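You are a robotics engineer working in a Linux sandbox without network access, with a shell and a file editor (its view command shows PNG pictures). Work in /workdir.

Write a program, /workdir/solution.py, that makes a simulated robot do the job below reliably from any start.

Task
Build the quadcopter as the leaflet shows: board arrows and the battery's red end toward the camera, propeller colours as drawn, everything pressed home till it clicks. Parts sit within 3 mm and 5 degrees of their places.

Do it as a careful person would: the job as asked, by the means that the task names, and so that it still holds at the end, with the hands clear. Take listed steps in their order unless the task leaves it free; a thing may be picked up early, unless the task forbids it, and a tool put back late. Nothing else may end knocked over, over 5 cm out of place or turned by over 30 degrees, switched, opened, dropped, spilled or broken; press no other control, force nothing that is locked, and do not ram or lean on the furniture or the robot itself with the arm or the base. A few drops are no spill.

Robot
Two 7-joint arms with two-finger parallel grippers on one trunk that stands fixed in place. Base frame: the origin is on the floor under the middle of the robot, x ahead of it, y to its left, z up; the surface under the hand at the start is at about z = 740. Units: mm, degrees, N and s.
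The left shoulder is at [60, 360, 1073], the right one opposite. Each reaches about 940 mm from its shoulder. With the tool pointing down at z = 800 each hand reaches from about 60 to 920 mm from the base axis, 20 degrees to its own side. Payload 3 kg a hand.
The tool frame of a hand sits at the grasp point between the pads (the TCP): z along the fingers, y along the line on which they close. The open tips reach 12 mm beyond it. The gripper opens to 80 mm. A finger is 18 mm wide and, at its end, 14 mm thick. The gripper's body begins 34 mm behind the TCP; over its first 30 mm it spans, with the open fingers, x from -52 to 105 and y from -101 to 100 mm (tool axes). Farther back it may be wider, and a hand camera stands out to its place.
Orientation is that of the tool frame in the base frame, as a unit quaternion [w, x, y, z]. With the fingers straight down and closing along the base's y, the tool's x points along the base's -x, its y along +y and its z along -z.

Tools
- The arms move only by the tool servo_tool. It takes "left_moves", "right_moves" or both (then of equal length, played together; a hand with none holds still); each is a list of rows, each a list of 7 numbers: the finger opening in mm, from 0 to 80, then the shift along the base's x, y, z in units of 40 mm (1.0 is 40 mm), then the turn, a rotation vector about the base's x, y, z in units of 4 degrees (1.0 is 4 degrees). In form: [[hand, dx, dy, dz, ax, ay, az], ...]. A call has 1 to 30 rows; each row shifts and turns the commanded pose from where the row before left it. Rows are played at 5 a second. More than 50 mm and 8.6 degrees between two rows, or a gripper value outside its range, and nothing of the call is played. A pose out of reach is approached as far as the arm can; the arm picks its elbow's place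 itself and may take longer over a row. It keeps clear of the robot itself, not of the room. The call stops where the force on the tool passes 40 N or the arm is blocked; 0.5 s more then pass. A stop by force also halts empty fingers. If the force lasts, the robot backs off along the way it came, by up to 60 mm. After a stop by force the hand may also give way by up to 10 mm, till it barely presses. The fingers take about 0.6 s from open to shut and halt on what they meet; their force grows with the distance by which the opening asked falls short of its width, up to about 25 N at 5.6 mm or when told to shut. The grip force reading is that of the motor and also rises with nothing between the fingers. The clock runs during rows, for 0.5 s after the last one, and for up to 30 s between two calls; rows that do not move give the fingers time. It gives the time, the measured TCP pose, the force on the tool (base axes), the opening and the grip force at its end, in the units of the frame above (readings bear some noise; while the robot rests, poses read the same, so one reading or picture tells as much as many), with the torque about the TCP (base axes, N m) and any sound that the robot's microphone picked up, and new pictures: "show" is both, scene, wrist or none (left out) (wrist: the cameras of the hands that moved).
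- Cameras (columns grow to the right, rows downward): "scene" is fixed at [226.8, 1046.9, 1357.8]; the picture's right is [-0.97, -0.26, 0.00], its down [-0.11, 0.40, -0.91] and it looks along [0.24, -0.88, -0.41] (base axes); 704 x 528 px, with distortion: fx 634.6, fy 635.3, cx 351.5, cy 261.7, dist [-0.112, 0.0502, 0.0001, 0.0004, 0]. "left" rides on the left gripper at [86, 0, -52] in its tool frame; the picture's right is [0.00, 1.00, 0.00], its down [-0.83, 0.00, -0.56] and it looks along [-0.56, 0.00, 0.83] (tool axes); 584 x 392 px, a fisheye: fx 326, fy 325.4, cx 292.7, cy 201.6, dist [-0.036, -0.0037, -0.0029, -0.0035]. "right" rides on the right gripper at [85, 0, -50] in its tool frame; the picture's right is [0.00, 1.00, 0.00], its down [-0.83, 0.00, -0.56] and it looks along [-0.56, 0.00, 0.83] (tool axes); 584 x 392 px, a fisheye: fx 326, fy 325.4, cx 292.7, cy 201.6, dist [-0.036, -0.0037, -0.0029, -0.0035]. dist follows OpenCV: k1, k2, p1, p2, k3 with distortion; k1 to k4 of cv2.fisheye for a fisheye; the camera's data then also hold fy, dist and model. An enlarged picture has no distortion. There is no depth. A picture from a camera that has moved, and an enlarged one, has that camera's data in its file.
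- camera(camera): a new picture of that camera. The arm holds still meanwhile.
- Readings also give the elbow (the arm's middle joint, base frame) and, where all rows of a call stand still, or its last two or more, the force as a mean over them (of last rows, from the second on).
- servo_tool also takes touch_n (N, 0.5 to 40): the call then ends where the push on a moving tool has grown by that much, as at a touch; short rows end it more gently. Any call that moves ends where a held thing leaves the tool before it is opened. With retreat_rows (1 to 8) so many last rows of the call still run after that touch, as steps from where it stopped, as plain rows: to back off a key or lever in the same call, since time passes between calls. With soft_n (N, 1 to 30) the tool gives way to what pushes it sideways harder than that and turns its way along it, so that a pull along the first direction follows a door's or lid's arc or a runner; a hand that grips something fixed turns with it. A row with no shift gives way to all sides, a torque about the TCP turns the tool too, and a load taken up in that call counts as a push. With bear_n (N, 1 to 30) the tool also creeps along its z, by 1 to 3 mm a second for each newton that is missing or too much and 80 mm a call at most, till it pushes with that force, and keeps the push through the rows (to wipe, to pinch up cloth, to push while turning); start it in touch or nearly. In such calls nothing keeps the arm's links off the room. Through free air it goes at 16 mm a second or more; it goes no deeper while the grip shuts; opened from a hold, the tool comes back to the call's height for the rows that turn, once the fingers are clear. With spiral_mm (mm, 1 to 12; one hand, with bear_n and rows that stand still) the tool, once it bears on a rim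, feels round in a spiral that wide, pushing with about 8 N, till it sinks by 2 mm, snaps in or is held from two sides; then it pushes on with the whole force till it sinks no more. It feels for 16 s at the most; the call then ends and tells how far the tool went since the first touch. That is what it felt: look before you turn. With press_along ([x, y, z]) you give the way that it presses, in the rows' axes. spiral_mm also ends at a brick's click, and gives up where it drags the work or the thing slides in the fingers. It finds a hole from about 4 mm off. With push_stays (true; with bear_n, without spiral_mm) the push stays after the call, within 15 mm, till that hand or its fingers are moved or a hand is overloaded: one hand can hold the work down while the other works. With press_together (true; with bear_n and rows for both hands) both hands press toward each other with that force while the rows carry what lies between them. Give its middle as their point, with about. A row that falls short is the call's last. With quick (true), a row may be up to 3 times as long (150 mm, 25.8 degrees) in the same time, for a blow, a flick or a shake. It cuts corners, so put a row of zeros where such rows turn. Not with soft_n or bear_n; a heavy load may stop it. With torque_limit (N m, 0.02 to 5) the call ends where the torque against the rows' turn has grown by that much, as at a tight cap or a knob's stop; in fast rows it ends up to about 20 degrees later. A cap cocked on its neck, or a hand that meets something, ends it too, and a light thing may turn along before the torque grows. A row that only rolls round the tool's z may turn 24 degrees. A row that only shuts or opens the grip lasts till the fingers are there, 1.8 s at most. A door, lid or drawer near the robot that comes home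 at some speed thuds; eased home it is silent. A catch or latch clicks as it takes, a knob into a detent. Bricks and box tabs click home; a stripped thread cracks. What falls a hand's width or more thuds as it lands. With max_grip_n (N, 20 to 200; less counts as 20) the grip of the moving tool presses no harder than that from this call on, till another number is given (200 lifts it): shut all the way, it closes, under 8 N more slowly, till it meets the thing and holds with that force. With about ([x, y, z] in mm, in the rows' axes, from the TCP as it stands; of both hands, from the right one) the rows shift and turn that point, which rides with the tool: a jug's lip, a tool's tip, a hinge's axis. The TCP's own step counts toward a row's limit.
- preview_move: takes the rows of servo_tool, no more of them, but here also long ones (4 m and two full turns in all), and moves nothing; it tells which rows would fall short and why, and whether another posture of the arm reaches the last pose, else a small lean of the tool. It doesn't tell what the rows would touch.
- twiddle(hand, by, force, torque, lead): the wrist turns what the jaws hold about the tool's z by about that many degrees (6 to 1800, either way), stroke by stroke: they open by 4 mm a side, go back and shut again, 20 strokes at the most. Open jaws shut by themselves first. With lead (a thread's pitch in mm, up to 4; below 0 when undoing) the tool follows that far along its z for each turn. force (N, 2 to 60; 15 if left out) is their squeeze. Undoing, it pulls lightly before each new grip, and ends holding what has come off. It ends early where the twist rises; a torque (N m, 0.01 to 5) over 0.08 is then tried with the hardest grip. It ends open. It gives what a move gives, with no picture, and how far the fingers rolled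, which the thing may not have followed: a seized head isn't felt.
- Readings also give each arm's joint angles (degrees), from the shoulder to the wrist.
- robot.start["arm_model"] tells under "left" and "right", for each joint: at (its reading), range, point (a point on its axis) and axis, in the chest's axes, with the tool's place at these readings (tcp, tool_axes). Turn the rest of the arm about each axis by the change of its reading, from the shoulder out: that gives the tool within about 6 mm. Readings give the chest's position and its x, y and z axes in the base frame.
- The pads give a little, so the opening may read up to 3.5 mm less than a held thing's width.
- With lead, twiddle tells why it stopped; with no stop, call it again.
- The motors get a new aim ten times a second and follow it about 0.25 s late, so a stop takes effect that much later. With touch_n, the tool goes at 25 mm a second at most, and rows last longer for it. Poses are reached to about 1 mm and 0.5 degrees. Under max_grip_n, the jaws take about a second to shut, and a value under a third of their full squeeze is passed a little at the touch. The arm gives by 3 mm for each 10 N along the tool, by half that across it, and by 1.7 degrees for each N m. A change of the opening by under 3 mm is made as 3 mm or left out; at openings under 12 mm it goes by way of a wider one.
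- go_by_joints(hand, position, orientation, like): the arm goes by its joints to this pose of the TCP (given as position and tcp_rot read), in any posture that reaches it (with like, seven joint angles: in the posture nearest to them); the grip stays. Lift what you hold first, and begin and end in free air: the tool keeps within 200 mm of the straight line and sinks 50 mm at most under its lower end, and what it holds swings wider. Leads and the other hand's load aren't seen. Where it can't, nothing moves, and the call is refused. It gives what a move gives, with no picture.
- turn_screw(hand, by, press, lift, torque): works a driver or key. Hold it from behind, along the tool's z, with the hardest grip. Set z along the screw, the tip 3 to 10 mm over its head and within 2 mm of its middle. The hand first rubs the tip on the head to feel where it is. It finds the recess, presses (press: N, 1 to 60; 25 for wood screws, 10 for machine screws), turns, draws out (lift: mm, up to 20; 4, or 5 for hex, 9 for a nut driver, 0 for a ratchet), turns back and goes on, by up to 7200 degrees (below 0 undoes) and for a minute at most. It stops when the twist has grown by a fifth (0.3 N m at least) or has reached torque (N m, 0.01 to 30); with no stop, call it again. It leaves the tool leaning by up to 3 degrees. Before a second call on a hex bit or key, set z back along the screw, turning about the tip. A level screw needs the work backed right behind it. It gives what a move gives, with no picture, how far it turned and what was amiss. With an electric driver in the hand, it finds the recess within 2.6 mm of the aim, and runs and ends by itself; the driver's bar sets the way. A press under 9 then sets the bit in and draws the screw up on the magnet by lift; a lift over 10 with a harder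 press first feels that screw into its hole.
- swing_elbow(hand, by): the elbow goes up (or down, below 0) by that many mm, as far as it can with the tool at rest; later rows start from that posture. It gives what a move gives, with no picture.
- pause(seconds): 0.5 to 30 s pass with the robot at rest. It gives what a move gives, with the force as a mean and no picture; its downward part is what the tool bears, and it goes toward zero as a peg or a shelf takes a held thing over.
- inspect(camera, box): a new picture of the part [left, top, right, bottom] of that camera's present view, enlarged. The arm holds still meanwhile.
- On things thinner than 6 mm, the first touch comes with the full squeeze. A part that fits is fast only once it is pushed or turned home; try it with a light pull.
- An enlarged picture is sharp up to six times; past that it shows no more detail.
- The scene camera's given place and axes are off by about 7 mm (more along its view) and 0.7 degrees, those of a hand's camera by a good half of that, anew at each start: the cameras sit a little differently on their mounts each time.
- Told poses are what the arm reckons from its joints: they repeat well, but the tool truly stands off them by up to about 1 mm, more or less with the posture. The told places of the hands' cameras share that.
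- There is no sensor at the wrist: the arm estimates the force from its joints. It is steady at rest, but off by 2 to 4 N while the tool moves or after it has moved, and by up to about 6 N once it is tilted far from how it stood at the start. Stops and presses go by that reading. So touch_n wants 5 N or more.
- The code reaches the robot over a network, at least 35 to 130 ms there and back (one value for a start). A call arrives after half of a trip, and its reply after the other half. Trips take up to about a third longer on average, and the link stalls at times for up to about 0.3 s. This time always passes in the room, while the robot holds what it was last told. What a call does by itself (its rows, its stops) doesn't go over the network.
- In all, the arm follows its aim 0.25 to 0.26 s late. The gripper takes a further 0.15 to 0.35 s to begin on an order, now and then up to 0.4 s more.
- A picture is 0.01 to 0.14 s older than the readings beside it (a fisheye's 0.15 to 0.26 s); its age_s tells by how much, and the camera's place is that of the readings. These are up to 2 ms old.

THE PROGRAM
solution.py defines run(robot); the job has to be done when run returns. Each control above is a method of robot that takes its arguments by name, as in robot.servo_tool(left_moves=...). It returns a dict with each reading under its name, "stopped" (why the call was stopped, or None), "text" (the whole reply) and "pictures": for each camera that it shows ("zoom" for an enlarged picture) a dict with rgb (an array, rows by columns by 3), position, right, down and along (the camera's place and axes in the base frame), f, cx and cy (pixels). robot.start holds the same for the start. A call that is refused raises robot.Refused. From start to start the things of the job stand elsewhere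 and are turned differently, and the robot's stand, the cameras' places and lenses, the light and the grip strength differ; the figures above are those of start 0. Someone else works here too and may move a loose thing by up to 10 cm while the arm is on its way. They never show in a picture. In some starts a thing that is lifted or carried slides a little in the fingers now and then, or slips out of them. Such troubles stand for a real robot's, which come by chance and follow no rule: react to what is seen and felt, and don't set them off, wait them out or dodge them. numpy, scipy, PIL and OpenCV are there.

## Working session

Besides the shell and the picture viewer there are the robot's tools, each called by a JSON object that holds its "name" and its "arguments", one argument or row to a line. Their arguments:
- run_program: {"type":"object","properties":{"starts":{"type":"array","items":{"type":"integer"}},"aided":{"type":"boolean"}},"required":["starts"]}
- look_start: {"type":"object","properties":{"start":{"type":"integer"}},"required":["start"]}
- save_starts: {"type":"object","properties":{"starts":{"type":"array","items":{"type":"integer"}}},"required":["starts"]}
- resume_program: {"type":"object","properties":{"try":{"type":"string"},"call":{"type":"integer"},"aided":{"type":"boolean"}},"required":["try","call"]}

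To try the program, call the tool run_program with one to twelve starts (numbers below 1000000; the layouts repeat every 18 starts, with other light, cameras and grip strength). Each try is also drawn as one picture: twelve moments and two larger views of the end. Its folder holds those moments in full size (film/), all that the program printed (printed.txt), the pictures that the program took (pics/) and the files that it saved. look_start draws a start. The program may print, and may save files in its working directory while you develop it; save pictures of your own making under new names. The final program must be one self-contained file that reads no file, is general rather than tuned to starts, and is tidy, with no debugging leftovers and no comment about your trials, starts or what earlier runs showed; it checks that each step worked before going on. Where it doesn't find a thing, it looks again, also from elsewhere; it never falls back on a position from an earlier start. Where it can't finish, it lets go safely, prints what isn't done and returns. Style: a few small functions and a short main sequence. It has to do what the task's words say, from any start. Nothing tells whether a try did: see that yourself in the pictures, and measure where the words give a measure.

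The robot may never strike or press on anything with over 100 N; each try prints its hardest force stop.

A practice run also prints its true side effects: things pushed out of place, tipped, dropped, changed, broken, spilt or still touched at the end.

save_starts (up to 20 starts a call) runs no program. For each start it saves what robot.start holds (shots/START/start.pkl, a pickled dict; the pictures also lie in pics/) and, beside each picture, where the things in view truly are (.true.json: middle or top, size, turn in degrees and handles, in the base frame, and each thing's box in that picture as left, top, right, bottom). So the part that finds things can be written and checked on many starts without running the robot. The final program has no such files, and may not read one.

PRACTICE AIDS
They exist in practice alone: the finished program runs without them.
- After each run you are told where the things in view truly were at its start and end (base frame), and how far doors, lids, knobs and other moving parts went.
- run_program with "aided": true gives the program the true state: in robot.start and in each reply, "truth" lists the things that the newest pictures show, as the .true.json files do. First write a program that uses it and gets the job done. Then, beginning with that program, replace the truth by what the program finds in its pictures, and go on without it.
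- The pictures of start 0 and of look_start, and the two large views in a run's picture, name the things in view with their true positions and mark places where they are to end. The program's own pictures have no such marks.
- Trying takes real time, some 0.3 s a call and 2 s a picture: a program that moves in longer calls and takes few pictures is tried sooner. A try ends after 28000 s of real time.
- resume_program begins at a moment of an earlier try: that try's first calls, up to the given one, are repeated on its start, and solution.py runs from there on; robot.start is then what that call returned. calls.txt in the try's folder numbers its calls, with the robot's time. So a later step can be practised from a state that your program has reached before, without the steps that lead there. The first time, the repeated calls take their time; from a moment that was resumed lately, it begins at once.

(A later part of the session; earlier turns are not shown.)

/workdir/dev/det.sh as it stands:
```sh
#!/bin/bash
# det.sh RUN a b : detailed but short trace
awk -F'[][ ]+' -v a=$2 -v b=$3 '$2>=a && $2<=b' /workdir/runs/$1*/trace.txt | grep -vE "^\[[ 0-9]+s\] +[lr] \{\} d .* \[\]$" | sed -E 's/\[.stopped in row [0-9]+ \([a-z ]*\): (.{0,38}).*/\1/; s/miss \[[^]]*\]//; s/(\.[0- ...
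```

{"name": "run_program", "arguments": {
  "starts": [20,36,40,42,45]
}}

```text
start 20: the program ran to its end; ended at 839 s after 555 calls; force stops 0; side effects: none; picture: runs/028_start20/film.png
truly, at the start (base frame, mm): quadcopter frame middle [657.0, 54.0, 760.0], turned -91.0 degrees; green motor board middle [549.0, -87.0, 745.0], turned -84.0 degrees; purple flight board middle [615.0, -196.0, 745.0], turned 134.0 degrees; black camera middle [512.0, -261.0, 751.0], turned -114.0 degrees; yellow flight battery middle [547.0, 227.0, 750.0], turned -38.0 degrees; red canopy middle [710.0, -343.0, 755.0], turned 11.0 degrees; white aerial middle [801.0, 83.0, 747.0], turned 176.0 degrees; quadcopter motor middle [504.0, 67.0, 754.0], turned -150.0 degrees; quadcopter motor middle [510.0, 157.0, 754.0], turned 94.0 degrees; quadcopter motor middle [456.0, -35.0, 754.0], turned -58.0 degrees; quadcopter motor middle [549.0, 304.0, 754.0], turned 67.0 degrees; orange propeller middle [719.0, -148.0, 768.0], turned -96.0 degrees; orange propeller middle [674.0, 305.0, 768.0], turned -100.0 degrees; blue propeller middle [773.0, -157.0, 768.0], turned -97.0 degrees; blue propeller middle [728.0, 300.0, 768.0], turned -97.0 degrees; short peg board middle [746.0, -153.0, 755.0], turned -100.0 degrees
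truly, at the end (base frame, mm): quadcopter frame middle [653.0, 58.0, 760.0], turned -90.0 degrees; black camera middle [653.0, -28.0, 767.0], turned -90.0 degrees; yellow flight battery middle [653.0, 93.0, 767.0], turned -90.0 degrees; red canopy middle [653.0, 24.0, 772.0], turned 90.0 degrees; white aerial middle [653.0, 145.0, 793.0], turned 125.0 degrees; quadcopter motor middle [735.0, -21.0, 771.0], turned -159.0 degrees; quadcopter motor middle [571.0, -21.0, 771.0], turned 94.0 degrees; quadcopter motor middle [571.0, 129.0, 771.0], turned -43.0 degrees; quadcopter motor middle [735.0, 129.0, 771.0], turned 69.0 degrees; orange propeller middle [735.0, -21.0, 781.0], turned -90.0 degrees; orange propeller middle [571.0, 129.0, 781.0], turned -90.0 degrees; blue propeller middle [571.0, -21.0, 781.0], turned -90.0 degrees; blue propeller middle [735.0, 129.0, 781.0], turned -90.0 degrees; blue receiver box middle [649.0, 471.0, 748.0], turned 8.0 degrees
Trouble: the motor has moved
The quadcopter is built.
cpu 94

start 36: the program ran to its end; ended at 854 s after 557 calls; force stops 0; side effects: none; picture: runs/028_start36/film.png
truly, at the start (base frame, mm): quadcopter frame middle [571.0, -24.0, 760.0], turned -84.0 degrees; green motor board middle [414.0, 39.0, 745.0], turned -166.0 degrees; purple flight board middle [607.0, -401.0, 745.0], turned 17.0 degrees; black camera middle [452.0, -240.0, 751.0], turned 149.0 degrees; yellow flight battery middle [411.0, 233.0, 750.0], turned -171.0 degrees; red canopy middle [740.0, -101.0, 755.0], turned -164.0 degrees; white aerial middle [494.0, 136.0, 747.0], turned 47.0 degrees; quadcopter motor middle [543.0, -319.0, 754.0], turned -175.0 degrees; quadcopter motor middle [413.0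, -54.0, 754.0], turned 86.0 degrees; quadcopter motor middle [589.0, -291.0, 754.0], turned -85.0 degrees; quadcopter motor middle [542.0, 294.0, 754.0], turned -130.0 degrees; orange propeller middle [701.0, -262.0, 768.0], turned -85.0 degrees; orange propeller middle [655.0, 176.0, 768.0], turned -95.0 degrees; blue propeller middle [756.0, -261.0, 768.0], turned -86.0 degrees; blue propeller middle [710.0, 176.0, 768.0], turned -92.0 degrees; long peg board middle [710.0, 176.0, 755.0], turned -90.0 degrees
truly, at the end (base frame, mm): quadcopter frame middle [570.0, -28.0, 760.0], turned -88.0 degrees; green motor board middle [571.0, -62.0, 761.0], turned -88.0 degrees; purple flight board middle [571.0, -62.0, 771.0], turned -88.0 degrees; black camera middle [573.0, -113.0, 767.0], turned -88.0 degrees; yellow flight battery middle [568.0, 8.0, 767.0], turned -88.0 degrees; red canopy middle [571.0, -62.0, 772.0], turned -88.0 degrees; white aerial middle [566.0, 59.0, 793.0], turned 58.0 degrees; quadcopter motor middle [490.0, -110.0, 771.0], turned -164.0 degrees; quadcopter motor middle [654.0, -104.0, 771.0], turned 100.0 degrees; quadcopter motor middle [649.0, 46.0, 771.0], turned -74.0 degrees; quadcopter motor middle [485.0, 40.0, 771.0], turned -157.0 degrees; orange propeller middle [485.0, 40.0, 781.0], turned -88.0 degrees; orange propeller middle [654.0, -104.0, 781.0], turned -88.0 degrees; blue propeller middle [649.0, 46.0, 781.0], turned -88.0 degrees; blue propeller middle [490.0, -110.0, 781.0], turned -88.0 degrees; blue receiver box middle [549.0, 421.0, 748.0], turned 8.0 degrees
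The quadcopter is built.
cpu 91

start 40: the program ran to its end; ended at 870 s after 543 calls; force stops 0; side effects: none; picture: runs/028_start40/film.png
truly, at the start (base frame, mm): quadcopter frame middle [631.0, 59.0, 760.0], turned 91.0 degrees; green motor board middle [482.0, -270.0, 745.0], turned -12.0 degrees; purple flight board middle [416.0, -225.0, 745.0], turned -13.0 degrees; black camera middle [614.0, -67.0, 751.0], turned -162.0 degrees; yellow flight battery middle [361.0, 85.0, 750.0], turned 4.0 degrees; red canopy middle [481.0, -96.0, 755.0], turned 174.0 degrees; white aerial middle [508.0, 164.0, 747.0], turned 116.0 degrees; quadcopter motor middle [426.0, -348.0, 754.0], turned 44.0 degrees; quadcopter motor middle [376.0, -31.0, 754.0], turned 95.0 degrees; quadcopter motor middle [423.0, 153.0, 754.0], turned -63.0 degrees; quadcopter motor middle [480.0, 19.0, 754.0], turned 93.0 degrees; orange propeller middle [598.0, -291.0, 768.0], turned -81.0 degrees; orange propeller middle [455.0, 298.0, 768.0], turned -105.0 degrees; blue propeller middle [653.0, -286.0, 768.0], turned -82.0 degrees; blue propeller middle [509.0, 289.0, 768.0], turned -102.0 degrees; long peg board middle [509.0, 289.0, 755.0], turned -100.0 degrees
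truly, at the end (base frame, mm): quadcopter frame middle [633.0, 60.0, 760.0], turned 90.0 degrees; green motor board middle [634.0, 93.0, 761.0], turned 90.0 degrees; purple flight board middle [634.0, 94.0, 771.0], turned 89.0 degrees; black camera middle [634.0, 145.0, 767.0], turned 89.0 degrees; yellow flight battery middle [633.0, 24.0, 767.0], turned 90.0 degrees; red canopy middle [634.0, 94.0, 772.0], turned 89.0 degrees; white aerial middle [633.0, -27.0, 793.0], turned 63.0 degrees; quadcopter motor middle [715.0, -12.0, 771.0], turned 176.0 degrees; quadcopter motor middle [551.0, -11.0, 771.0], turned 63.0 degrees; quadcopter motor middle [716.0, 138.0, 771.0], turned -14.0 degrees; quadcopter motor middle [552.0, 139.0, 771.0], turned 102.0 degrees; orange propeller middle [552.0, 139.0, 781.0], turned -90.0 degrees; orange propeller middle [715.0, -12.0, 781.0], turned -31.0 degrees; blue propeller middle [551.0, -11.0, 781.0], turned -91.0 degrees; blue propeller middle [716.0, 138.0, 781.0], turned -50.0 degrees; blue receiver box middle [499.0, 421.0, 748.0], turned 8.0 degrees
The quadcopter is built.
cpu 103

start 42: the program ran to its end; ended at 840 s after 551 calls; force stops 0; side effects: none; picture: runs/028_start42/film.png
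truly, at the start (base frame, mm): quadcopter frame middle [545.0, 15.0, 760.0], turned -90.0 degrees; green motor board middle [393.0, 24.0, 745.0], turned -46.0 degrees; purple flight board middle [700.0, -73.0, 745.0], turned -75.0 degrees; black camera middle [391.0, -158.0, 751.0], turned 124.0 degrees; yellow flight battery middle [417.0, 255.0, 750.0], turned -171.0 degrees; red canopy middle [387.0, -328.0, 755.0], turned -29.0 degrees; white aerial middle [419.0, 377.0, 747.0], turned 166.0 degrees; quadcopter motor middle [341.0, -117.0, 754.0], turned -35.0 degrees; quadcopter motor middle [677.0, 29.0, 754.0], turned -163.0 degrees; quadcopter motor middle [494.0, -266.0, 754.0], turned 92.0 degrees; quadcopter motor middle [443.0, 194.0, 754.0], turned -160.0 degrees; orange propeller middle [586.0, -250.0, 768.0], turned -61.0 degrees; orange propeller middle [571.0, 243.0, 768.0], turned -107.0 degrees; blue propeller middle [636.0, -227.0, 768.0], turned -62.0 degrees; blue propeller middle [625.0, 231.0, 768.0], turned -104.0 degrees; short peg board middle [611.0, -239.0, 755.0], turned -65.0 degrees
truly, at the end (base frame, mm): quadcopter frame middle [540.0, 13.0, 760.0], turned -90.0 degrees; green motor board middle [540.0, -21.0, 761.0], turned -89.0 degrees; purple flight board middle [540.0, -21.0, 771.0], turned -90.0 degrees; black camera middle [541.0, -72.0, 767.0], turned -89.0 degrees; yellow flight battery middle [540.0, 49.0, 767.0], turned -90.0 degrees; red canopy middle [540.0, -21.0, 772.0], turned 90.0 degrees; white aerial middle [540.0, 100.0, 793.0], turned 106.0 degrees; quadcopter motor middle [622.0, 85.0, 771.0], turned -5.0 degrees; quadcopter motor middle [623.0, -65.0, 771.0], turned -147.0 degrees; quadcopter motor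 middle [458.0, 84.0, 771.0], turned 127.0 degrees; quadcopter motor middle [459.0, -66.0, 771.0], turned 172.0 degrees; orange propeller middle [458.0, 84.0, 781.0], turned -90.0 degrees; orange propeller middle [623.0, -65.0, 781.0], turned -90.0 degrees; blue propeller middle [622.0, 85.0, 781.0], turned -89.0 degrees; blue propeller middle [459.0, -66.0, 781.0], turned -90.0 degrees; blue receiver box middle [499.0, 471.0, 748.0], turned 8.0 degrees
The quadcopter is built.
cpu 96

start 45: the program ran to its end; ended at 1360 s after 754 calls; force stops 0; side effects: quad prop1 is still touched; picture: runs/028_start45/film.png
truly, at the start (base frame, mm): quadcopter frame middle [498.0, -87.0, 760.0], turned 92.0 degrees; green motor board middle [372.0, -268.0, 745.0], turned 153.0 degrees; purple flight board middle [387.0, -464.0, 745.0], turned -134.0 degrees; black camera middle [694.0, -391.0, 751.0], turned -141.0 degrees; yellow flight battery middle [452.0, 80.0, 750.0], turned -6.0 degrees; red canopy middle [560.0, -514.0, 755.0], turned 85.0 degrees; white aerial middle [719.0, 31.0, 747.0], turned -92.0 degrees; quadcopter motor middle [323.0, -196.0, 754.0], turned 174.0 degrees; quadcopter motor middle [415.0, 298.0, 755.0], turned 173.0 degrees; quadcopter motor middle [332.0, -55.0, 754.0], turned 13.0 degrees; quadcopter motor middle [322.0, -6.0, 754.0], turned 87.0 degrees; orange propeller middle [506.0, -306.0, 768.0], turned -73.0 degrees; orange propeller middle [578.0, 212.0, 768.0], turned -91.0 degrees; blue propeller middle [560.0, -294.0, 768.0], turned -74.0 degrees; blue propeller middle [633.0, 216.0, 768.0], turned -88.0 degrees; long peg board middle [633.0, 216.0, 755.0], turned -86.0 degrees
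truly, at the end (base frame, mm): quadcopter frame middle [492.0, -86.0, 760.0], turned 90.0 degrees; black camera middle [492.0, 0.0, 767.0], turned 90.0 degrees; yellow flight battery middle [492.0, -121.0, 767.0], turned 90.0 degrees; red canopy middle [492.0, -52.0, 772.0], turned 90.0 degrees; white aerial middle [492.0, -173.0, 793.0], turned -117.0 degrees; quadcopter motor middle [410.0, -157.0, 771.0], turned -136.0 degrees; quadcopter motor middle [574.0, -156.0, 771.0], turned 117.0 degrees; quadcopter motor middle [410.0, -7.0, 771.0], turned 29.0 degrees; quadcopter motor middle [574.0, -6.0, 771.0], turned 60.0 degrees; orange propeller middle [410.0, -7.0, 781.0], turned 90.0 degrees; orange propeller middle [426.0, 381.0, 1113.0], turned 21.0 degrees; blue propeller middle [410.0, -157.0, 781.0], turned 91.0 degrees; blue propeller middle [574.0, -6.0, 781.0], turned -89.0 degrees; blue receiver box middle [499.0, 371.0, 748.0], turned 8.0 degrees; brown mailer right inner wall middle [449.0, 481.0, 741.0], turned to -0.0 degrees (shut 90.0, open 0.0); short peg board middle [533.0, -300.0, 755.0], turned -77.0 degrees
truly, parts that move: brown mailer right inner wall turns from 90 (shut) to 0 (open) degrees: -0 at the start, -0 to -0 on the way, -0 at the end
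Trouble: the frame did not hold still
Trouble: the frame did not hold still
Trouble: the frame did not hold still
Trouble: the frame did not hold still
Trouble: the frame did not hold still
Trouble: the hand was stopped on its way
Trouble: the hand was stopped on its way
Trouble: the hand does not get there
Trouble: the hand does not get there
Not done: orange propeller not fitted
cpu 230
```

```bash
cd /workdir/dev; grep -E "calib|TROUBLE" /workdir/runs/028_start45/trace.txt | sed -E 's/(\.[0-9])[0-9]+/\1/g; s/  +/ /g' | cut -c1-110 | awk 'NR<=18 || /TROUBLE|calibrated/'; n=$(grep -m1 "was stopped" /workdir/runs/028_start45/trace.txt | awk -F'[][ ]+' '{print $2}'); ./det.sh 028_start45 $((n-22)) 760 | grep -v "walk\|swing"| uniq | cut -c1-125 | head -60
```

```text
[ 8 12s] calib 0.9 [-2.1 1.7 0.8 0.0 0.3 0.1]
[ 10 16s] calib 0.9 [ 1.7 4.0 1.3 -0.0 -0.0 -0.1]
[ 12 20s] calib 0.9 [-2.7 2.8 1.8 -0.0 0.4 0.3 ]
[ 14 23s] calib 0.6 [-8.2 9.7 -3.7 -0.1 0.7 1.9]
[ 14 23s] calibrated left 4 [-4.9 -1.5 -1.1 0.5 0.4 -0.3 -1.8 7.2 0.0 0.4] 1.6
[ 14 23s] TROUBLE the frame did not hold still [503.3 -82.5]
[ 19 33s] calib 0.9 [-2.2 1.5 1.0 -0.0 0.3 0.1]
[ 21 37s] calib 0.9 [ 1.6 3.8 1.4 -0.1 -0.0 -0.0]
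[ 23 41s] calib 0.9 [-2.5 2.5 1.7 -0.0 0.4 0.3]
[ 25 44s] calib 0.6 [-7.7 9.9 -4.1 -0.0 1. 1.9]
[ 25 44s] calibrated left 4 [-5.0 -1.5 -1.0 0.5 0.5 -0.4 -1.5 6.9 0.0 0.6 ] 1.7
[ 25 44s] TROUBLE the frame did not hold still [503.1 -82.5]
[ 30 54s] calib 0.9 [-2.0 1.6 1.0 0.0 0.3 0.1]
[ 32 58s] calib 0.9 [ 1.9 3.8 1.7 -0.0 -0.0 -0.1]
[ 34 62s] calib 0.9 [-2.6 2.6 1.7 -0.0 0.4 0.3 ]
[ 36 65s] calib 0.6 [-8.0 9.6 -4.1 -0.1 0.7 1.9]
[ 36 65s] calibrated left 4 [-5.1 -1.6 -1.0 0.5 0.5 -0.4 -1.6 7.1 0.0 0.5] 1.7
[ 36 65s] TROUBLE the frame did not hold still [503.1 -82.5]
[ 47 86s] calibrated left 4 [-4.9 -1.6 -1.0 0.5 0.4 -0.3 -1.6 7.1 0.0 0.5 ] 1.7
[ 47 86s] TROUBLE the frame did not hold still [503.2 -82.6]
[ 58 107s] calibrated left 4 [-4.4 -1.6 -1.2 0.5 0.3 -0.2 -1.5 7.2 0.0 0.3] 1.7
[ 58 107s] TROUBLE the frame did not hold still [503.3 -82.4]
[ 69 130s] calibrated left 4 [-2.6 -1.1 -0.1 0.4 0.1 0.1 -3.7 7.4 0.0 0.1 ] 0.2
[111 169s] calibrated right 4 [-0.1 1.9 -3.1 0.2 -0.5 0.6 1.2 -0.4 0.0 -0.4] 0.1
[194 291s] TROUBLE the hand was stopped on its way [ 645.3 -289.4]
[541 884s] TROUBLE the hand was stopped on its way [538.8 162.9]
[749 1345s] TROUBLE the hand does not get there [ 572.9 -155.3]
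[751 1351s] TROUBLE the hand does not get there [648.9 -90.4]
[172] frame 0.8 [0.1 2.0 0.1 0.0 -0.0 0.0]
[175] frame 0.8 [0.0 0.0 -0.2 0. -0.1 0.0]
[176] seat purple board 0.9 [-0.2 0.0 1.5 -0.1 -0.0 -0.0]
[176] press right 43 [494.1 -50.1 787.4 -88.0 12. 0. ]
[178] frame 0.8 [-0.1 -0.1 0.0 -0.0 -0.0 -0.0]
[182] r {'touch_n': 6} d [0.1 0.0 2.8 ] F [2. 0.5 0.7] w 8.2 the force on the tool changed by as mu
[183] r {'bear_n': 15} d [-0.1 -0.2 1.4 ] F [1.6 1. 15.2] w 8.2 ['heard: snap']
[186] frame 0.8 [0.2 0.0 -0.0 -0.0 -0.0 0.0]
[186] result purple board clicked True 0 0
[186] == camera 25 right [698.8 -385.7 760.3 39.8 12. 0. ] [492.9 -7.2 776.4 -88.1 12.1 -0.0]
[188] piece camera 0.9 [0.8 -0.6 -0.1 -0.7 -0.0 -0. ]
[193] took 18.2 19.0
[194] r {} d F [1.4 -0.3 -0.8] w 0.0 the held thing left the tool; the comm
[194] TROUBLE the hand was stopped on its way [645.3 -289.4]
[197] piece blue propeller 0.9 [0.7 0.6 0.1 -0.5 -0.0 -0.0]
[199] spot camera 0.4 [685.0 -315.3 740.0 106.1 0.0 -0. ]
[200] spot camera 0.4 [575.0 -153.7 740.0 29.9 -0. -0. ]
[201] spot camera 0.3 [470.3 -153.3 752.0 -135.7 0. 0. ]
[205] odd camera 0.4 [584.9 -162.8 766.9 171.0 136.0 -54.2]
[209] odd camera 0.9 [676.4 -318.6 748.1 -163.2 -89.8 0.3 ]
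[209] == right camera 24 right [688.3 -314.9 761.8 -163.2 -27. 0.3 ] [410. 180. 758.1 180. 45. 0. ] lean 90 18
[211] piece camera 0.9 [-0.1 0.6 -0.0 0.0 -0.0 0.4]
[218] took 18.0 19.0
[220] load camera 0.7 [-3.0 2.0 0.8 0.3 11.1 0.0]
[221] r {'touch_n': 6} d F [2.5 2. 0.5] w 18.0 the force on the tool changed by as mu
[225] piece battery 1.0 [-0.7 0.9 -0.1 -0.5 -0.0 0.0]
[227] spot camera 0.9 [417.4 180.3 739.8 179.3 -0.0 -0.0]
[227] == camera 11 left [418.0 180.3 760.2 -0.7 12. 0.0] [492.8 -7.2 776.4 -88.1 12.0 -0.0]
[230] piece camera 0.9 [0.5 1.1 -0.1 0.6 -0. -0. ]
[235] took 18.2 19.0
[237] load camera 0.8 [-0.3 0.3 -0.1 -0.5 -0.6 -0.6]
[238] frame 0.8 [-1.1 0.9 0.2 0.4 0.2 -0.1]
[240] load camera 0.8 [-0.1 0.0 -0.1 0.0 0.0 0.3]
[241] frame 0.8 [0.0 0.0 -0.2 -0.0 0.0 -0. ]
[243] l {'touch_n': 6} d [0.3 -0.1 4.3 ] F [-1.2 -0.2 2.1] w 18.2 the force on the tool changed by as mu
[244] l {'bear_n': 8} d [0.4 -0.1 4.2 ] F [-2.7 1.2 6.9] w 18.2
[245] l {'bear_n': 7, 'spiral_mm': 3} d [-1.4 -0.5 1.2 ] F [0.4 1.1 6.7] w 18.2 ['the left tool went since the first touch: [
[246] frame 0.8 [-1.1 1.0 0.1 0.6 0.0 -0. ]
[249] frame 0.8 [0.2 -0.1 0.9 -0.0 -0.1 -0.0]
[250] seat camera 0.9 [-0.1 0.0 0.3 -0.4 -0.3 -0.6]
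[250] press left 6 [489.3 -8.5 790.7 -87.0 0. 0. ]
[252] frame 0.7 [0.0 0.3 -0.7 0.0 -0.0 0.1]
[256] l {'touch_n': 6} d [0.4 0.0 2.0] F [0.8 -0.8 3.6] w 8.6 the force on the tool changed by as mu
[257] l {'bear_n': 15} d [0.3 -0.0 1.7] F [0.4 0.2 16.9] w 8.4
[258] l {'bear_n': 23} d [0.1 -0.0 0.8] F [-0.9 -0.8 23.8] w 8.4 ['heard: snap']
[261] frame 0.8 [-0.0 0.2 -0.3 0.0 -0.0 -0.0]
[261] result camera clicked True 0 0
[261] == battery 12 right [451.4 80.6 761.5 -6.0 12. 0.0] [494.8 -123.3 777.1 92.9 11.9 -0.0]
[264] piece battery 1.0 [1.2 0.0 -0.0 -0.0 -0.0 -0.0]
[271] took 25.4 26.0
[273] load battery 0.9 [-0.0 1.6 0.0 0.0 0.1 0.0]
[274] frame 0.9 [1.5 -0.6 0.2 -0.2 0.0 0.0]
[278] load battery 0.9 [0.2 0.0 -0.2 0.0 -0.6 0.1]
[279] frame 0.8 [0.2 0.0 -0.3 -0.1 -0.0 0. ]
[283] r {'touch_n': 6} d [0.4 0.0 1.7 ] F [0.2 1.6 1.4] w 25.4 the force on the tool changed by as mu
[284] frame 0.8 [0.4 -0.1 0.0 0.0 -0.0 -0.0]
[287] frame 0.8 [0.1 -0.0 0.0 0.0 0.0 -0. ]
[288] seat battery 1.0 [0.7 -0.0 0.9 -0.0 -0.9 0.1]
[288] press right 11 [495.3 -121.4 788.8 92.5 0. 0. ]
[290] frame 0.8 [0.4 0.4 -0.2 -0. 0.1 0.0]
```

```bash
cd /workdir/dev; ./det.sh 028_start45 525 560 | cut -c1-220 | head -80; wc -l p*.py
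```

```text
[526] frame 0.7 [0.5 -0.1 0.3 0.0 0.0 -0.0]
[528] l {'touch_n': 6} d [0.3 0.0 1.6] F [-1.5 -1. 2.4] w 9.6 the force on the tool changed by as mu
[529] l {'bear_n': 15} d [0.3 0.1 1.2] F [-2.2 -0.7 14.9] w 9.6
[530] l {'bear_n': 23} d [0.2 0.0 0.1] F [-1. 0.4 23.2] w 9.6 ['heard: snap']
[533] frame 0.8 [-0.1 -0.0 -0.0 0.0 -0.0 -0.0]
[533] result blue propeller clicked True 0 0
[533] == orange propeller 13 left [576.8 212.0 777.5 -90.8 0. 0. ] [408.3 -10.1 789.9 -89.1 0.0 0.0]
[535] piece orange propeller 0.8 [-0.8 1.0 -0.0 -0.1 0.0 -0.0]
[540] took 13.9 15.0
[541] l {} d F [-2.5 0.6 2.7] w 0.0 the held thing left the tool; the comm
[541] TROUBLE the hand was stopped on its way [538.8 162.9]
[545] spot orange propeller 0.3 [553.4 198.4 751.9 44.8 0.0 -0. ]
[549] odd orange propeller 0.7 [556.1 195.4 758.5 142.9 89.3 74.3]
[549] odd orange propeller 0.7 [556.1 195.4 758.5 142.9 89.3 74.3]
[549] odd orange propeller 0.7 [556.1 195.4 758.5 142.9 89.3 74.3]
[549] == orange propeller 24 right [507.1 -305.9 779.0 -64.2 12. 0. ] [408.2 -9.5 791.5 99.8 12.0 -0.1 ]
[552] piece orange propeller 0.9 [0.1 1.2 -0.1 -0.5 -0.0 0.0]
[557] took 13.9 15.0
[560] load orange propeller 0.7 [-0.1 -1.3 0.6 -0.2 0.1 -0.0]
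   25 p0_head.py
  127 p1_geometry.py
  128 p2_models.py
  296 p3_vision.py
  217 p4_arm.py
  128 p5_room.py
  206 p6_plan.py
  435 p7_skills.py
   49 p8_main.py
   22 plans.py
 1633 total
```

```bash
cd /workdir/dev; cat p0_head.py p1_geometry.py p2_models.py
```

```text
"""Builds the quadcopter of the leaflet with two arms.

Every part has a small 3D model whose edges are fitted to the pictures of the hand cameras: on the table
before the grasp, in the fingers over its place, and on the frame afterwards.  Lengths are in mm, angles in
degrees, and poses are 4 x 4 matrices in the base frame unless a name says otherwise.
"""
import itertools
from contextlib import suppress
from dataclasses import dataclass
from functools import reduce

import cv2
import numpy as np
from scipy.optimize import least_squares
from scipy.spatial import ConvexHull
from scipy.spatial.transform import Rotation


class Astray(Exception):
    """A thing is not where it was thought to be, or a step did not work; near tells where to look."""

    def __init__(self, message, near):
        super().__init__(message)
        self.near = np.array(near[:2])


# ---------------------------------------------------------------- poses and shapes

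def pose(x=0.0, y=0.0, z=0.0, yaw=0.0, pitch=0.0, roll=0.0):
    T = np.eye(4)
    T[:3, :3] = Rotation.from_euler("ZXY", [yaw, roll, pitch], degrees=True).as_matrix()
    T[:3, 3] = x, y, z
    return T


def shift(vector):
    T = np.eye(4)
    T[:3, 3] = vector
    return T


def twist(step):
    """The pose of a shift (mm) and a rotation vector (radians)."""
    T = np.eye(4)
    T[:3, :3], T[:3, 3] = cv2.Rodrigues(np.array(step[3:6], float))[0], step[:3]
    return T


def untwist(T):
    return np.r_[T[:3, 3], Rotation.from_matrix(T[:3, :3]).as_rotvec()]


inv = np.linalg.inv
UP = np.array([0.0, 0.0, 1.0])


def apply(T, points):
    return np.asarray(points, float) @ T[:3, :3].T + T[:3, 3]


def unit(v):
    return v / (np.linalg.norm(v, axis=-1, keepdims=True) + 1e-12)


def heading(vector):
    return np.degrees(np.arctan2(vector[1], vector[0]))


def angle(a, b):
    return np.degrees(np.arccos(np.clip(np.sum(unit(a) * unit(b), -1), -1, 1)))


def ring(radius, z, x=0.0, y=0.0, corners=32):
    a = np.linspace(0, 2 * np.pi, corners, endpoint=False)
    return np.c_[x + radius * np.cos(a), y + radius * np.sin(a), np.full(corners, z)]


def outline(length, width, z, x=0.0, y=0.0, corner=0.0):
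    """A level rectangle, its corners rounded."""
    points = []
    for quarter, (sx, sy) in enumerate([(1, 1), (-1, 1), (-1, -1), (1, -1)]):
        for a in (quarter + np.linspace(0, 1, 5 if corner else 1)) * np.pi / 2:
            points.append([x + sx * (length / 2 - corner) + corner * np.cos(a),
                           y + sy * (width / 2 - corner) + corner * np.sin(a), z])
    return np.array(points)


def mirrored(half, z):
    """A level polygon from its half on the +y side."""
    return np.array([(x, y, z) for x, y in half] + [(x, -y, z) for x, y in half[::-1] if y])


def prism(base, top):
    return np.r_[base, base * [1, 1, 0] + [0, 0, top]]


def lathe(profile, x=0.0, y=0.0, corners=32):
    return np.vstack([ring(radius, z, x, y, corners) for radius, z in profile])


def pillow(length, width, height, fillet):
    """A box with rounded edges that stands on z = 0."""
    arc = [(fillet * np.sin(a), fillet * (1 - np.cos(a))) for a in np.radians([1, 22, 45, 68, 90])]
    return np.vstack([outline(length - 2 * (fillet - r), width - 2 * (fillet - r), z, corner=r)
                      for r, rise in arc for z in (rise, height - rise)])


class Shape:
    """Convex solids and closed lines, as points along the edges that a camera may see."""

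    def __init__(self, solids, lines=(), step=1.0):
        self.solids, self.lines, self.hulls, edges = solids, list(lines), [], []
        for corners in solids:
            hull = ConvexHull(corners)
            self.hulls.append(np.unique(hull.equations.round(4), axis=0))
            face, k = np.nonzero(hull.neighbors > np.arange(len(hull.simplices))[:, None])
            ends = corners[hull.simplices[face[:, None], (k[:, None] + [1, 2]) % 3]]
            normals = np.stack([hull.equations[face, :3], hull.equations[hull.neighbors[face, k], :3]], 1)
            edges.append(np.concatenate([ends, normals], 1)[angle(normals[:, 0], normals[:, 1]) > 1])
        for line in lines:
            up = np.tile(UP, (len(line), 1))
            edges.append(np.stack([line, np.roll(line, 1, 0), up, -up], 1))
        a, b, n1, n2 = np.concatenate(edges).transpose(1, 0, 2)
        length = np.linalg.norm(b - a, axis=1)
        count = np.ceil(length / step).astype(int)
        edge = np.repeat(np.arange(len(a)), count)
        share = np.concatenate([(np.arange(n) + 0.5) / n for n in count])
        self.points = a[edge] + (b - a)[edge] * share[:, None]
        self.tangents, self.n1, self.n2 = unit(b - a)[edge], n1[edge], n2[edge]
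        self.weights = (length / np.maximum(count, 1))[edge]
        self.crease = angle(self.n1, self.n2) > 27
        self.corners = np.vstack([*solids, *lines])
        self.middle = (self.corners.min(0) + self.corners.max(0)) / 2
        self.radius = np.linalg.norm(self.corners - self.middle, axis=1).max()

    def hides(self, points, eye):
        """Which of the points lie behind a solid as seen from the eye (all in the shape's own frame)."""
        rays = unit(eye - points)
        hidden = np.zeros(len(points), bool)
        for planes in self.hulls:
            slope = rays @ planes[:, :3].T + 1e-9
            reach = -(points @ planes[:, :3].T + planes[:, 3] + 0.05) / slope
            enter = np.where(slope < 0, reach, 0).max(1)
            hidden |= np.maximum(enter, 0) < np.where(slope > 0, reach, np.inf).min(1)
        return hidden

    def visible(self, eye):
        rays = unit(eye - self.points)
        a, b = np.sum(rays * self.n1, 1), np.sum(rays * self.n2, 1)
        found = np.nonzero((a * b < 0) | (self.crease & (a > 0) & (b > 0)))[0]
        return found[~self.hides(self.points[found], eye)]


# ---------------------------------------------------------------- the kit (x forward, z up from the underside)

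TABLE = 740.0
DECK = 16.0
CUPS = [(75, 82), (75, -82), (-75, -82), (-75, 82)]
CORNERS = list(itertools.product((-15.25, 15.25), repeat=2))


def frame_shape():
    solids = [prism(mirrored([(88, 13), (60, 27), (-6, 27), (-80, 18), (-100, 8)], 10), DECK),
              prism(outline(75.9, 31.9, DECK, -39.5, corner=1.5), 22),
              prism(outline(21.7, 24.7, DECK, 76, corner=1.5), 21), prism(ring(7, DECK, -91), 26)]
    lines = [outline(72.3, 28.3, 22, -39.5), outline(18.15, 21.15, 21, 76), ring(4.2, 26, -91)]
    for x, y in CUPS:
        strut = apply(pose(x, y, yaw=np.degrees(np.arctan2(y, x))), prism(outline(59, 13.1, 10, -45.5), DECK))
        solids += [prism(ring(17.1, 10, x, y), 22), strut]
        lines.append(ring(15, 22, x, y))
    solids += [lathe([(1.5, DECK), (1.5, 39.5), (0.5, 41)], 30 + x, y, 16) for x, y in CORNERS]
    for side in (1, -1):
        solids += [prism(outline(27.7, 1.7, DECK, 30, side * 21.6), 18.6),
                   prism(outline(2.8, 27.7, DECK, 30 + side * 24.05), 18.6)]
    return Shape(solids, lines, 2.0)


def board_shape():
    solids = [prism(outline(38, 38, 4.15, corner=3.7), 5.8), prism(outline(18, 15, 5.8), 8.3)]
    solids += [prism(outline(18, 5.8, 1, y=y), 8.8) for y in (16.1, -16.1)]
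    solids += [prism(ring(3.7, 0, x, y, 24), 10) for x, y in CORNERS]
    arrow = mirrored([(8.6, 0), (-0.1, 6.45), (-0.1, 2.1), (-8.1, 2.1)], 8.3)
    return Shape(solids, [ring(1.7, 10, x, y, 16) for x, y in CORNERS] + [arrow], 0.8)


def camera_shape():
    lens = apply(pose(z=13.8, pitch=90), lathe([(5.4, 7.8), (6.5, 12.2), (6.5, 19.3)]))
    return Shape([pillow(15.7, 18.85, 22.1, 1.15), lens], [], 0.6)


def battery_shape():
    return Shape([pillow(70, 26.1, 21, 1.9)], [np.array([[23.7, -11, 21], [23.7, 11, 21]])], 0.8)


def canopy_shape():
    shell = np.r_[prism(outline(57, 51, 0, corner=4.1), 26), outline(51, 45, 31, corner=5)]
    return Shape([shell], [outline(2.75, 25.75, 31, 6 * k, corner=1.35) for k in range(-3, 4)], 0.8)


def motor_shape():
    shaft = lathe([(2.5, 19.8), (2.5, 27.5), (1.5, 29)], corners=16)
    return Shape([prism(ring(14, 0), 7.05), prism(ring(13.88, 7.05), 19.83), shaft], [], 0.6)


def aerial_shape():
    return Shape([lathe([(2.4, 0), (3, 1), (3, 8)]), prism(ring(5.1, 8), 16.1), prism(ring(2.2, 16.1), 50),
                  lathe([(5, 50), (9.05, 54), (9.05, 68.1), (7, 70.2)])], [], 0.6)


def propeller_shape(hand):
    radii = [8, 12, 17, 23, 29, 35, 41, 46, 50.7]
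    upper = [radii, [4.7, 6.5, 8.05, 8.9, 8.5, 7, 4.35, 1.4, -2], [7, 7.7, 8.15, 8.25, 7.8, 7.1, 6.35, 5.75, 5]]
    lower = [radii, [-4.5, -6.3, -7.95, -9.25, -9.65, -9.3, -8.25, -7.1, -4.5], [2.4, 1.8, 1.3, 1.1, 1.4, 2.1, 2.95, 3.65, 4.1]]
    blade = np.r_[np.transpose(upper), np.transpose(lower)[::-1]] * [1, hand, 1]
    return Shape([prism(ring(7.53, 0), 9)], [ring(2.5, 0, corners=16), ring(2.5, 9, corners=16), blade, blade * [-1, -1, 1]], 0.7)


def hand_shape(opening):
    solids = [prism(outline(40, 200, 34), 100)]
    for side in (1, -1):
        pad, joint, slide = side * (opening / 2 + np.array([7, 12, 13]))
        solids += [prism(outline(18, 14, -12, y=pad), 6),
                   np.r_[outline(19, 8, 6, y=joint), prism(outline(22, 27, 23, y=slide), 36)]]
    return Shape(solids, step=50)


@dataclass(eq=False)
class Kind:
    """A kind of part: how it is told, held and put in."""
    name: str
    shape: Shape
    colour: str
    patch: tuple                            # middle and size of what has that colour
    holds: list = ()                        # point, line of closing, width, least height of the finger tips
    spare: list = ()                        # more holds, good only for moving it on the table
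    entry: float = 0                        # how far over its seat it first meets something
    top: float = 0                          # where it is pressed home
    topple: float = 0                       # the lean from which it falls back into its usual way of lying
    turns: tuple = (0,)                     # the yaws that look alike
    rests: tuple = (pose(), pose(z=12))     # how it may lie on the table or a peg board, the usual way first
    light: tuple = ()                       # points on top that are lighter than those at the other end

    def lean(self, T):
        """How far a pose is tipped from the usual way of lying."""
        return abs(angle(T[2, :3], UP) - angle(self.rests[0][2, :3], UP))


def across(yaws, width, tip, z, x=0):
    return [((x, 0, z), pose(yaw=yaw)[:3, 1], width, tip) for yaw in yaws]


ROUND = range(0, 360, 20)
FRAME = Kind("frame", frame_shape(), "white", (0, 0, DECK, 30), rests=(pose(), pose(z=-10), pose(z=10)))
GREEN, PURPLE = (Kind(colour + " board", board_shape(), colour, (0, 0, 6, 11),
                      holds=across([0], 38, tip, 5), spare=across([90], 38, 1.2, 5), entry=entry, top=8.8, topple=70,
                      light=((1.3, 3.4, 8.3), (1.3, -3.4, 8.3)))
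                 for colour, tip, entry in (("green", 3.4, 25), ("purple", 1.5, 15)))
CAMERA = Kind("camera", camera_shape(), "black", (3, 0, 15, 7),
              holds=across([0], 19, 6.8, 11), spare=across([90], 27, 3, 12, 5.5), entry=5, top=22, topple=22)
BATTERY = Kind("battery", battery_shape(), "yellow", (-6, 0, 18, 13),
               holds=across([0], 26, 7.8, 10.5), spare=across([90], 70, 3, 10.5), entry=6, top=21, topple=35,
               light=((-30, 8, 21), (-30, 0, 21), (-30, -8, 21)))
CANOPY = Kind("canopy", canopy_shape(), "red", (0, 0, 22, 20),
              holds=across([0], 51, 7.8, 14), spare=across([90], 57, 5, 14), entry=25, top=31, topple=35, turns=(0, 180))
MOTOR = Kind("motor", motor_shape(), "red", (0, 0, 15, 9),
             holds=across(range(0, 180, 20), 28, 7.8, 10), entry=6, top=20, topple=42, turns=ROUND)
AERIAL = Kind("aerial", aerial_shape(), "white", (0, 0, 61, 6),
              holds=across([0], 18, 1.5, 61), spare=[((0, 0, 35), UP, 70, 1), *across([0], 4.4, 1, 40), *across([0], 10, 1, 12)],
              entry=8, top=70, topple=60, turns=ROUND,
              rests=(pose(z=4.4, pitch=85.3), pose(z=16, pitch=96), pose(z=2.5, pitch=71), pose(z=16.4, pitch=85.3)))
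ORANGE, BLUE = (Kind(colour + " propeller", propeller_shape(hand), colour, (0, 0, 5, 20),
                     holds=across([0, -9, 9], 15, 1.4, 4.5), entry=9, top=9, topple=78, turns=(0, 180),
                     rests=(pose(z=24), pose(), pose(z=12))) for colour, hand in (("orange", 1), ("blue", -1)))
KINDS = [BATTERY, CANOPY, MOTOR, GREEN, PURPLE, ORANGE, BLUE, AERIAL, CAMERA]

# The leaflet: each step lists (kind, seat on the frame).
STEPS = [[(GREEN, pose(30, 0, DECK))], [(PURPLE, pose(30, 0, DECK + 10))], [(CAMERA, pose(76, 0, DECK))],
         [(BATTERY, pose(-39.5, 0, DECK))], [(CANOPY, pose(30, 0, DECK))],
         [(MOTOR, pose(x, y, DECK)) for x, y in CUPS], [(AERIAL, pose(-91, 0, 18))],
         [(kind, pose(x, y, DECK + 20.6)) for kind, (x, y) in zip([ORANGE, BLUE] * 2, CUPS)]]
```

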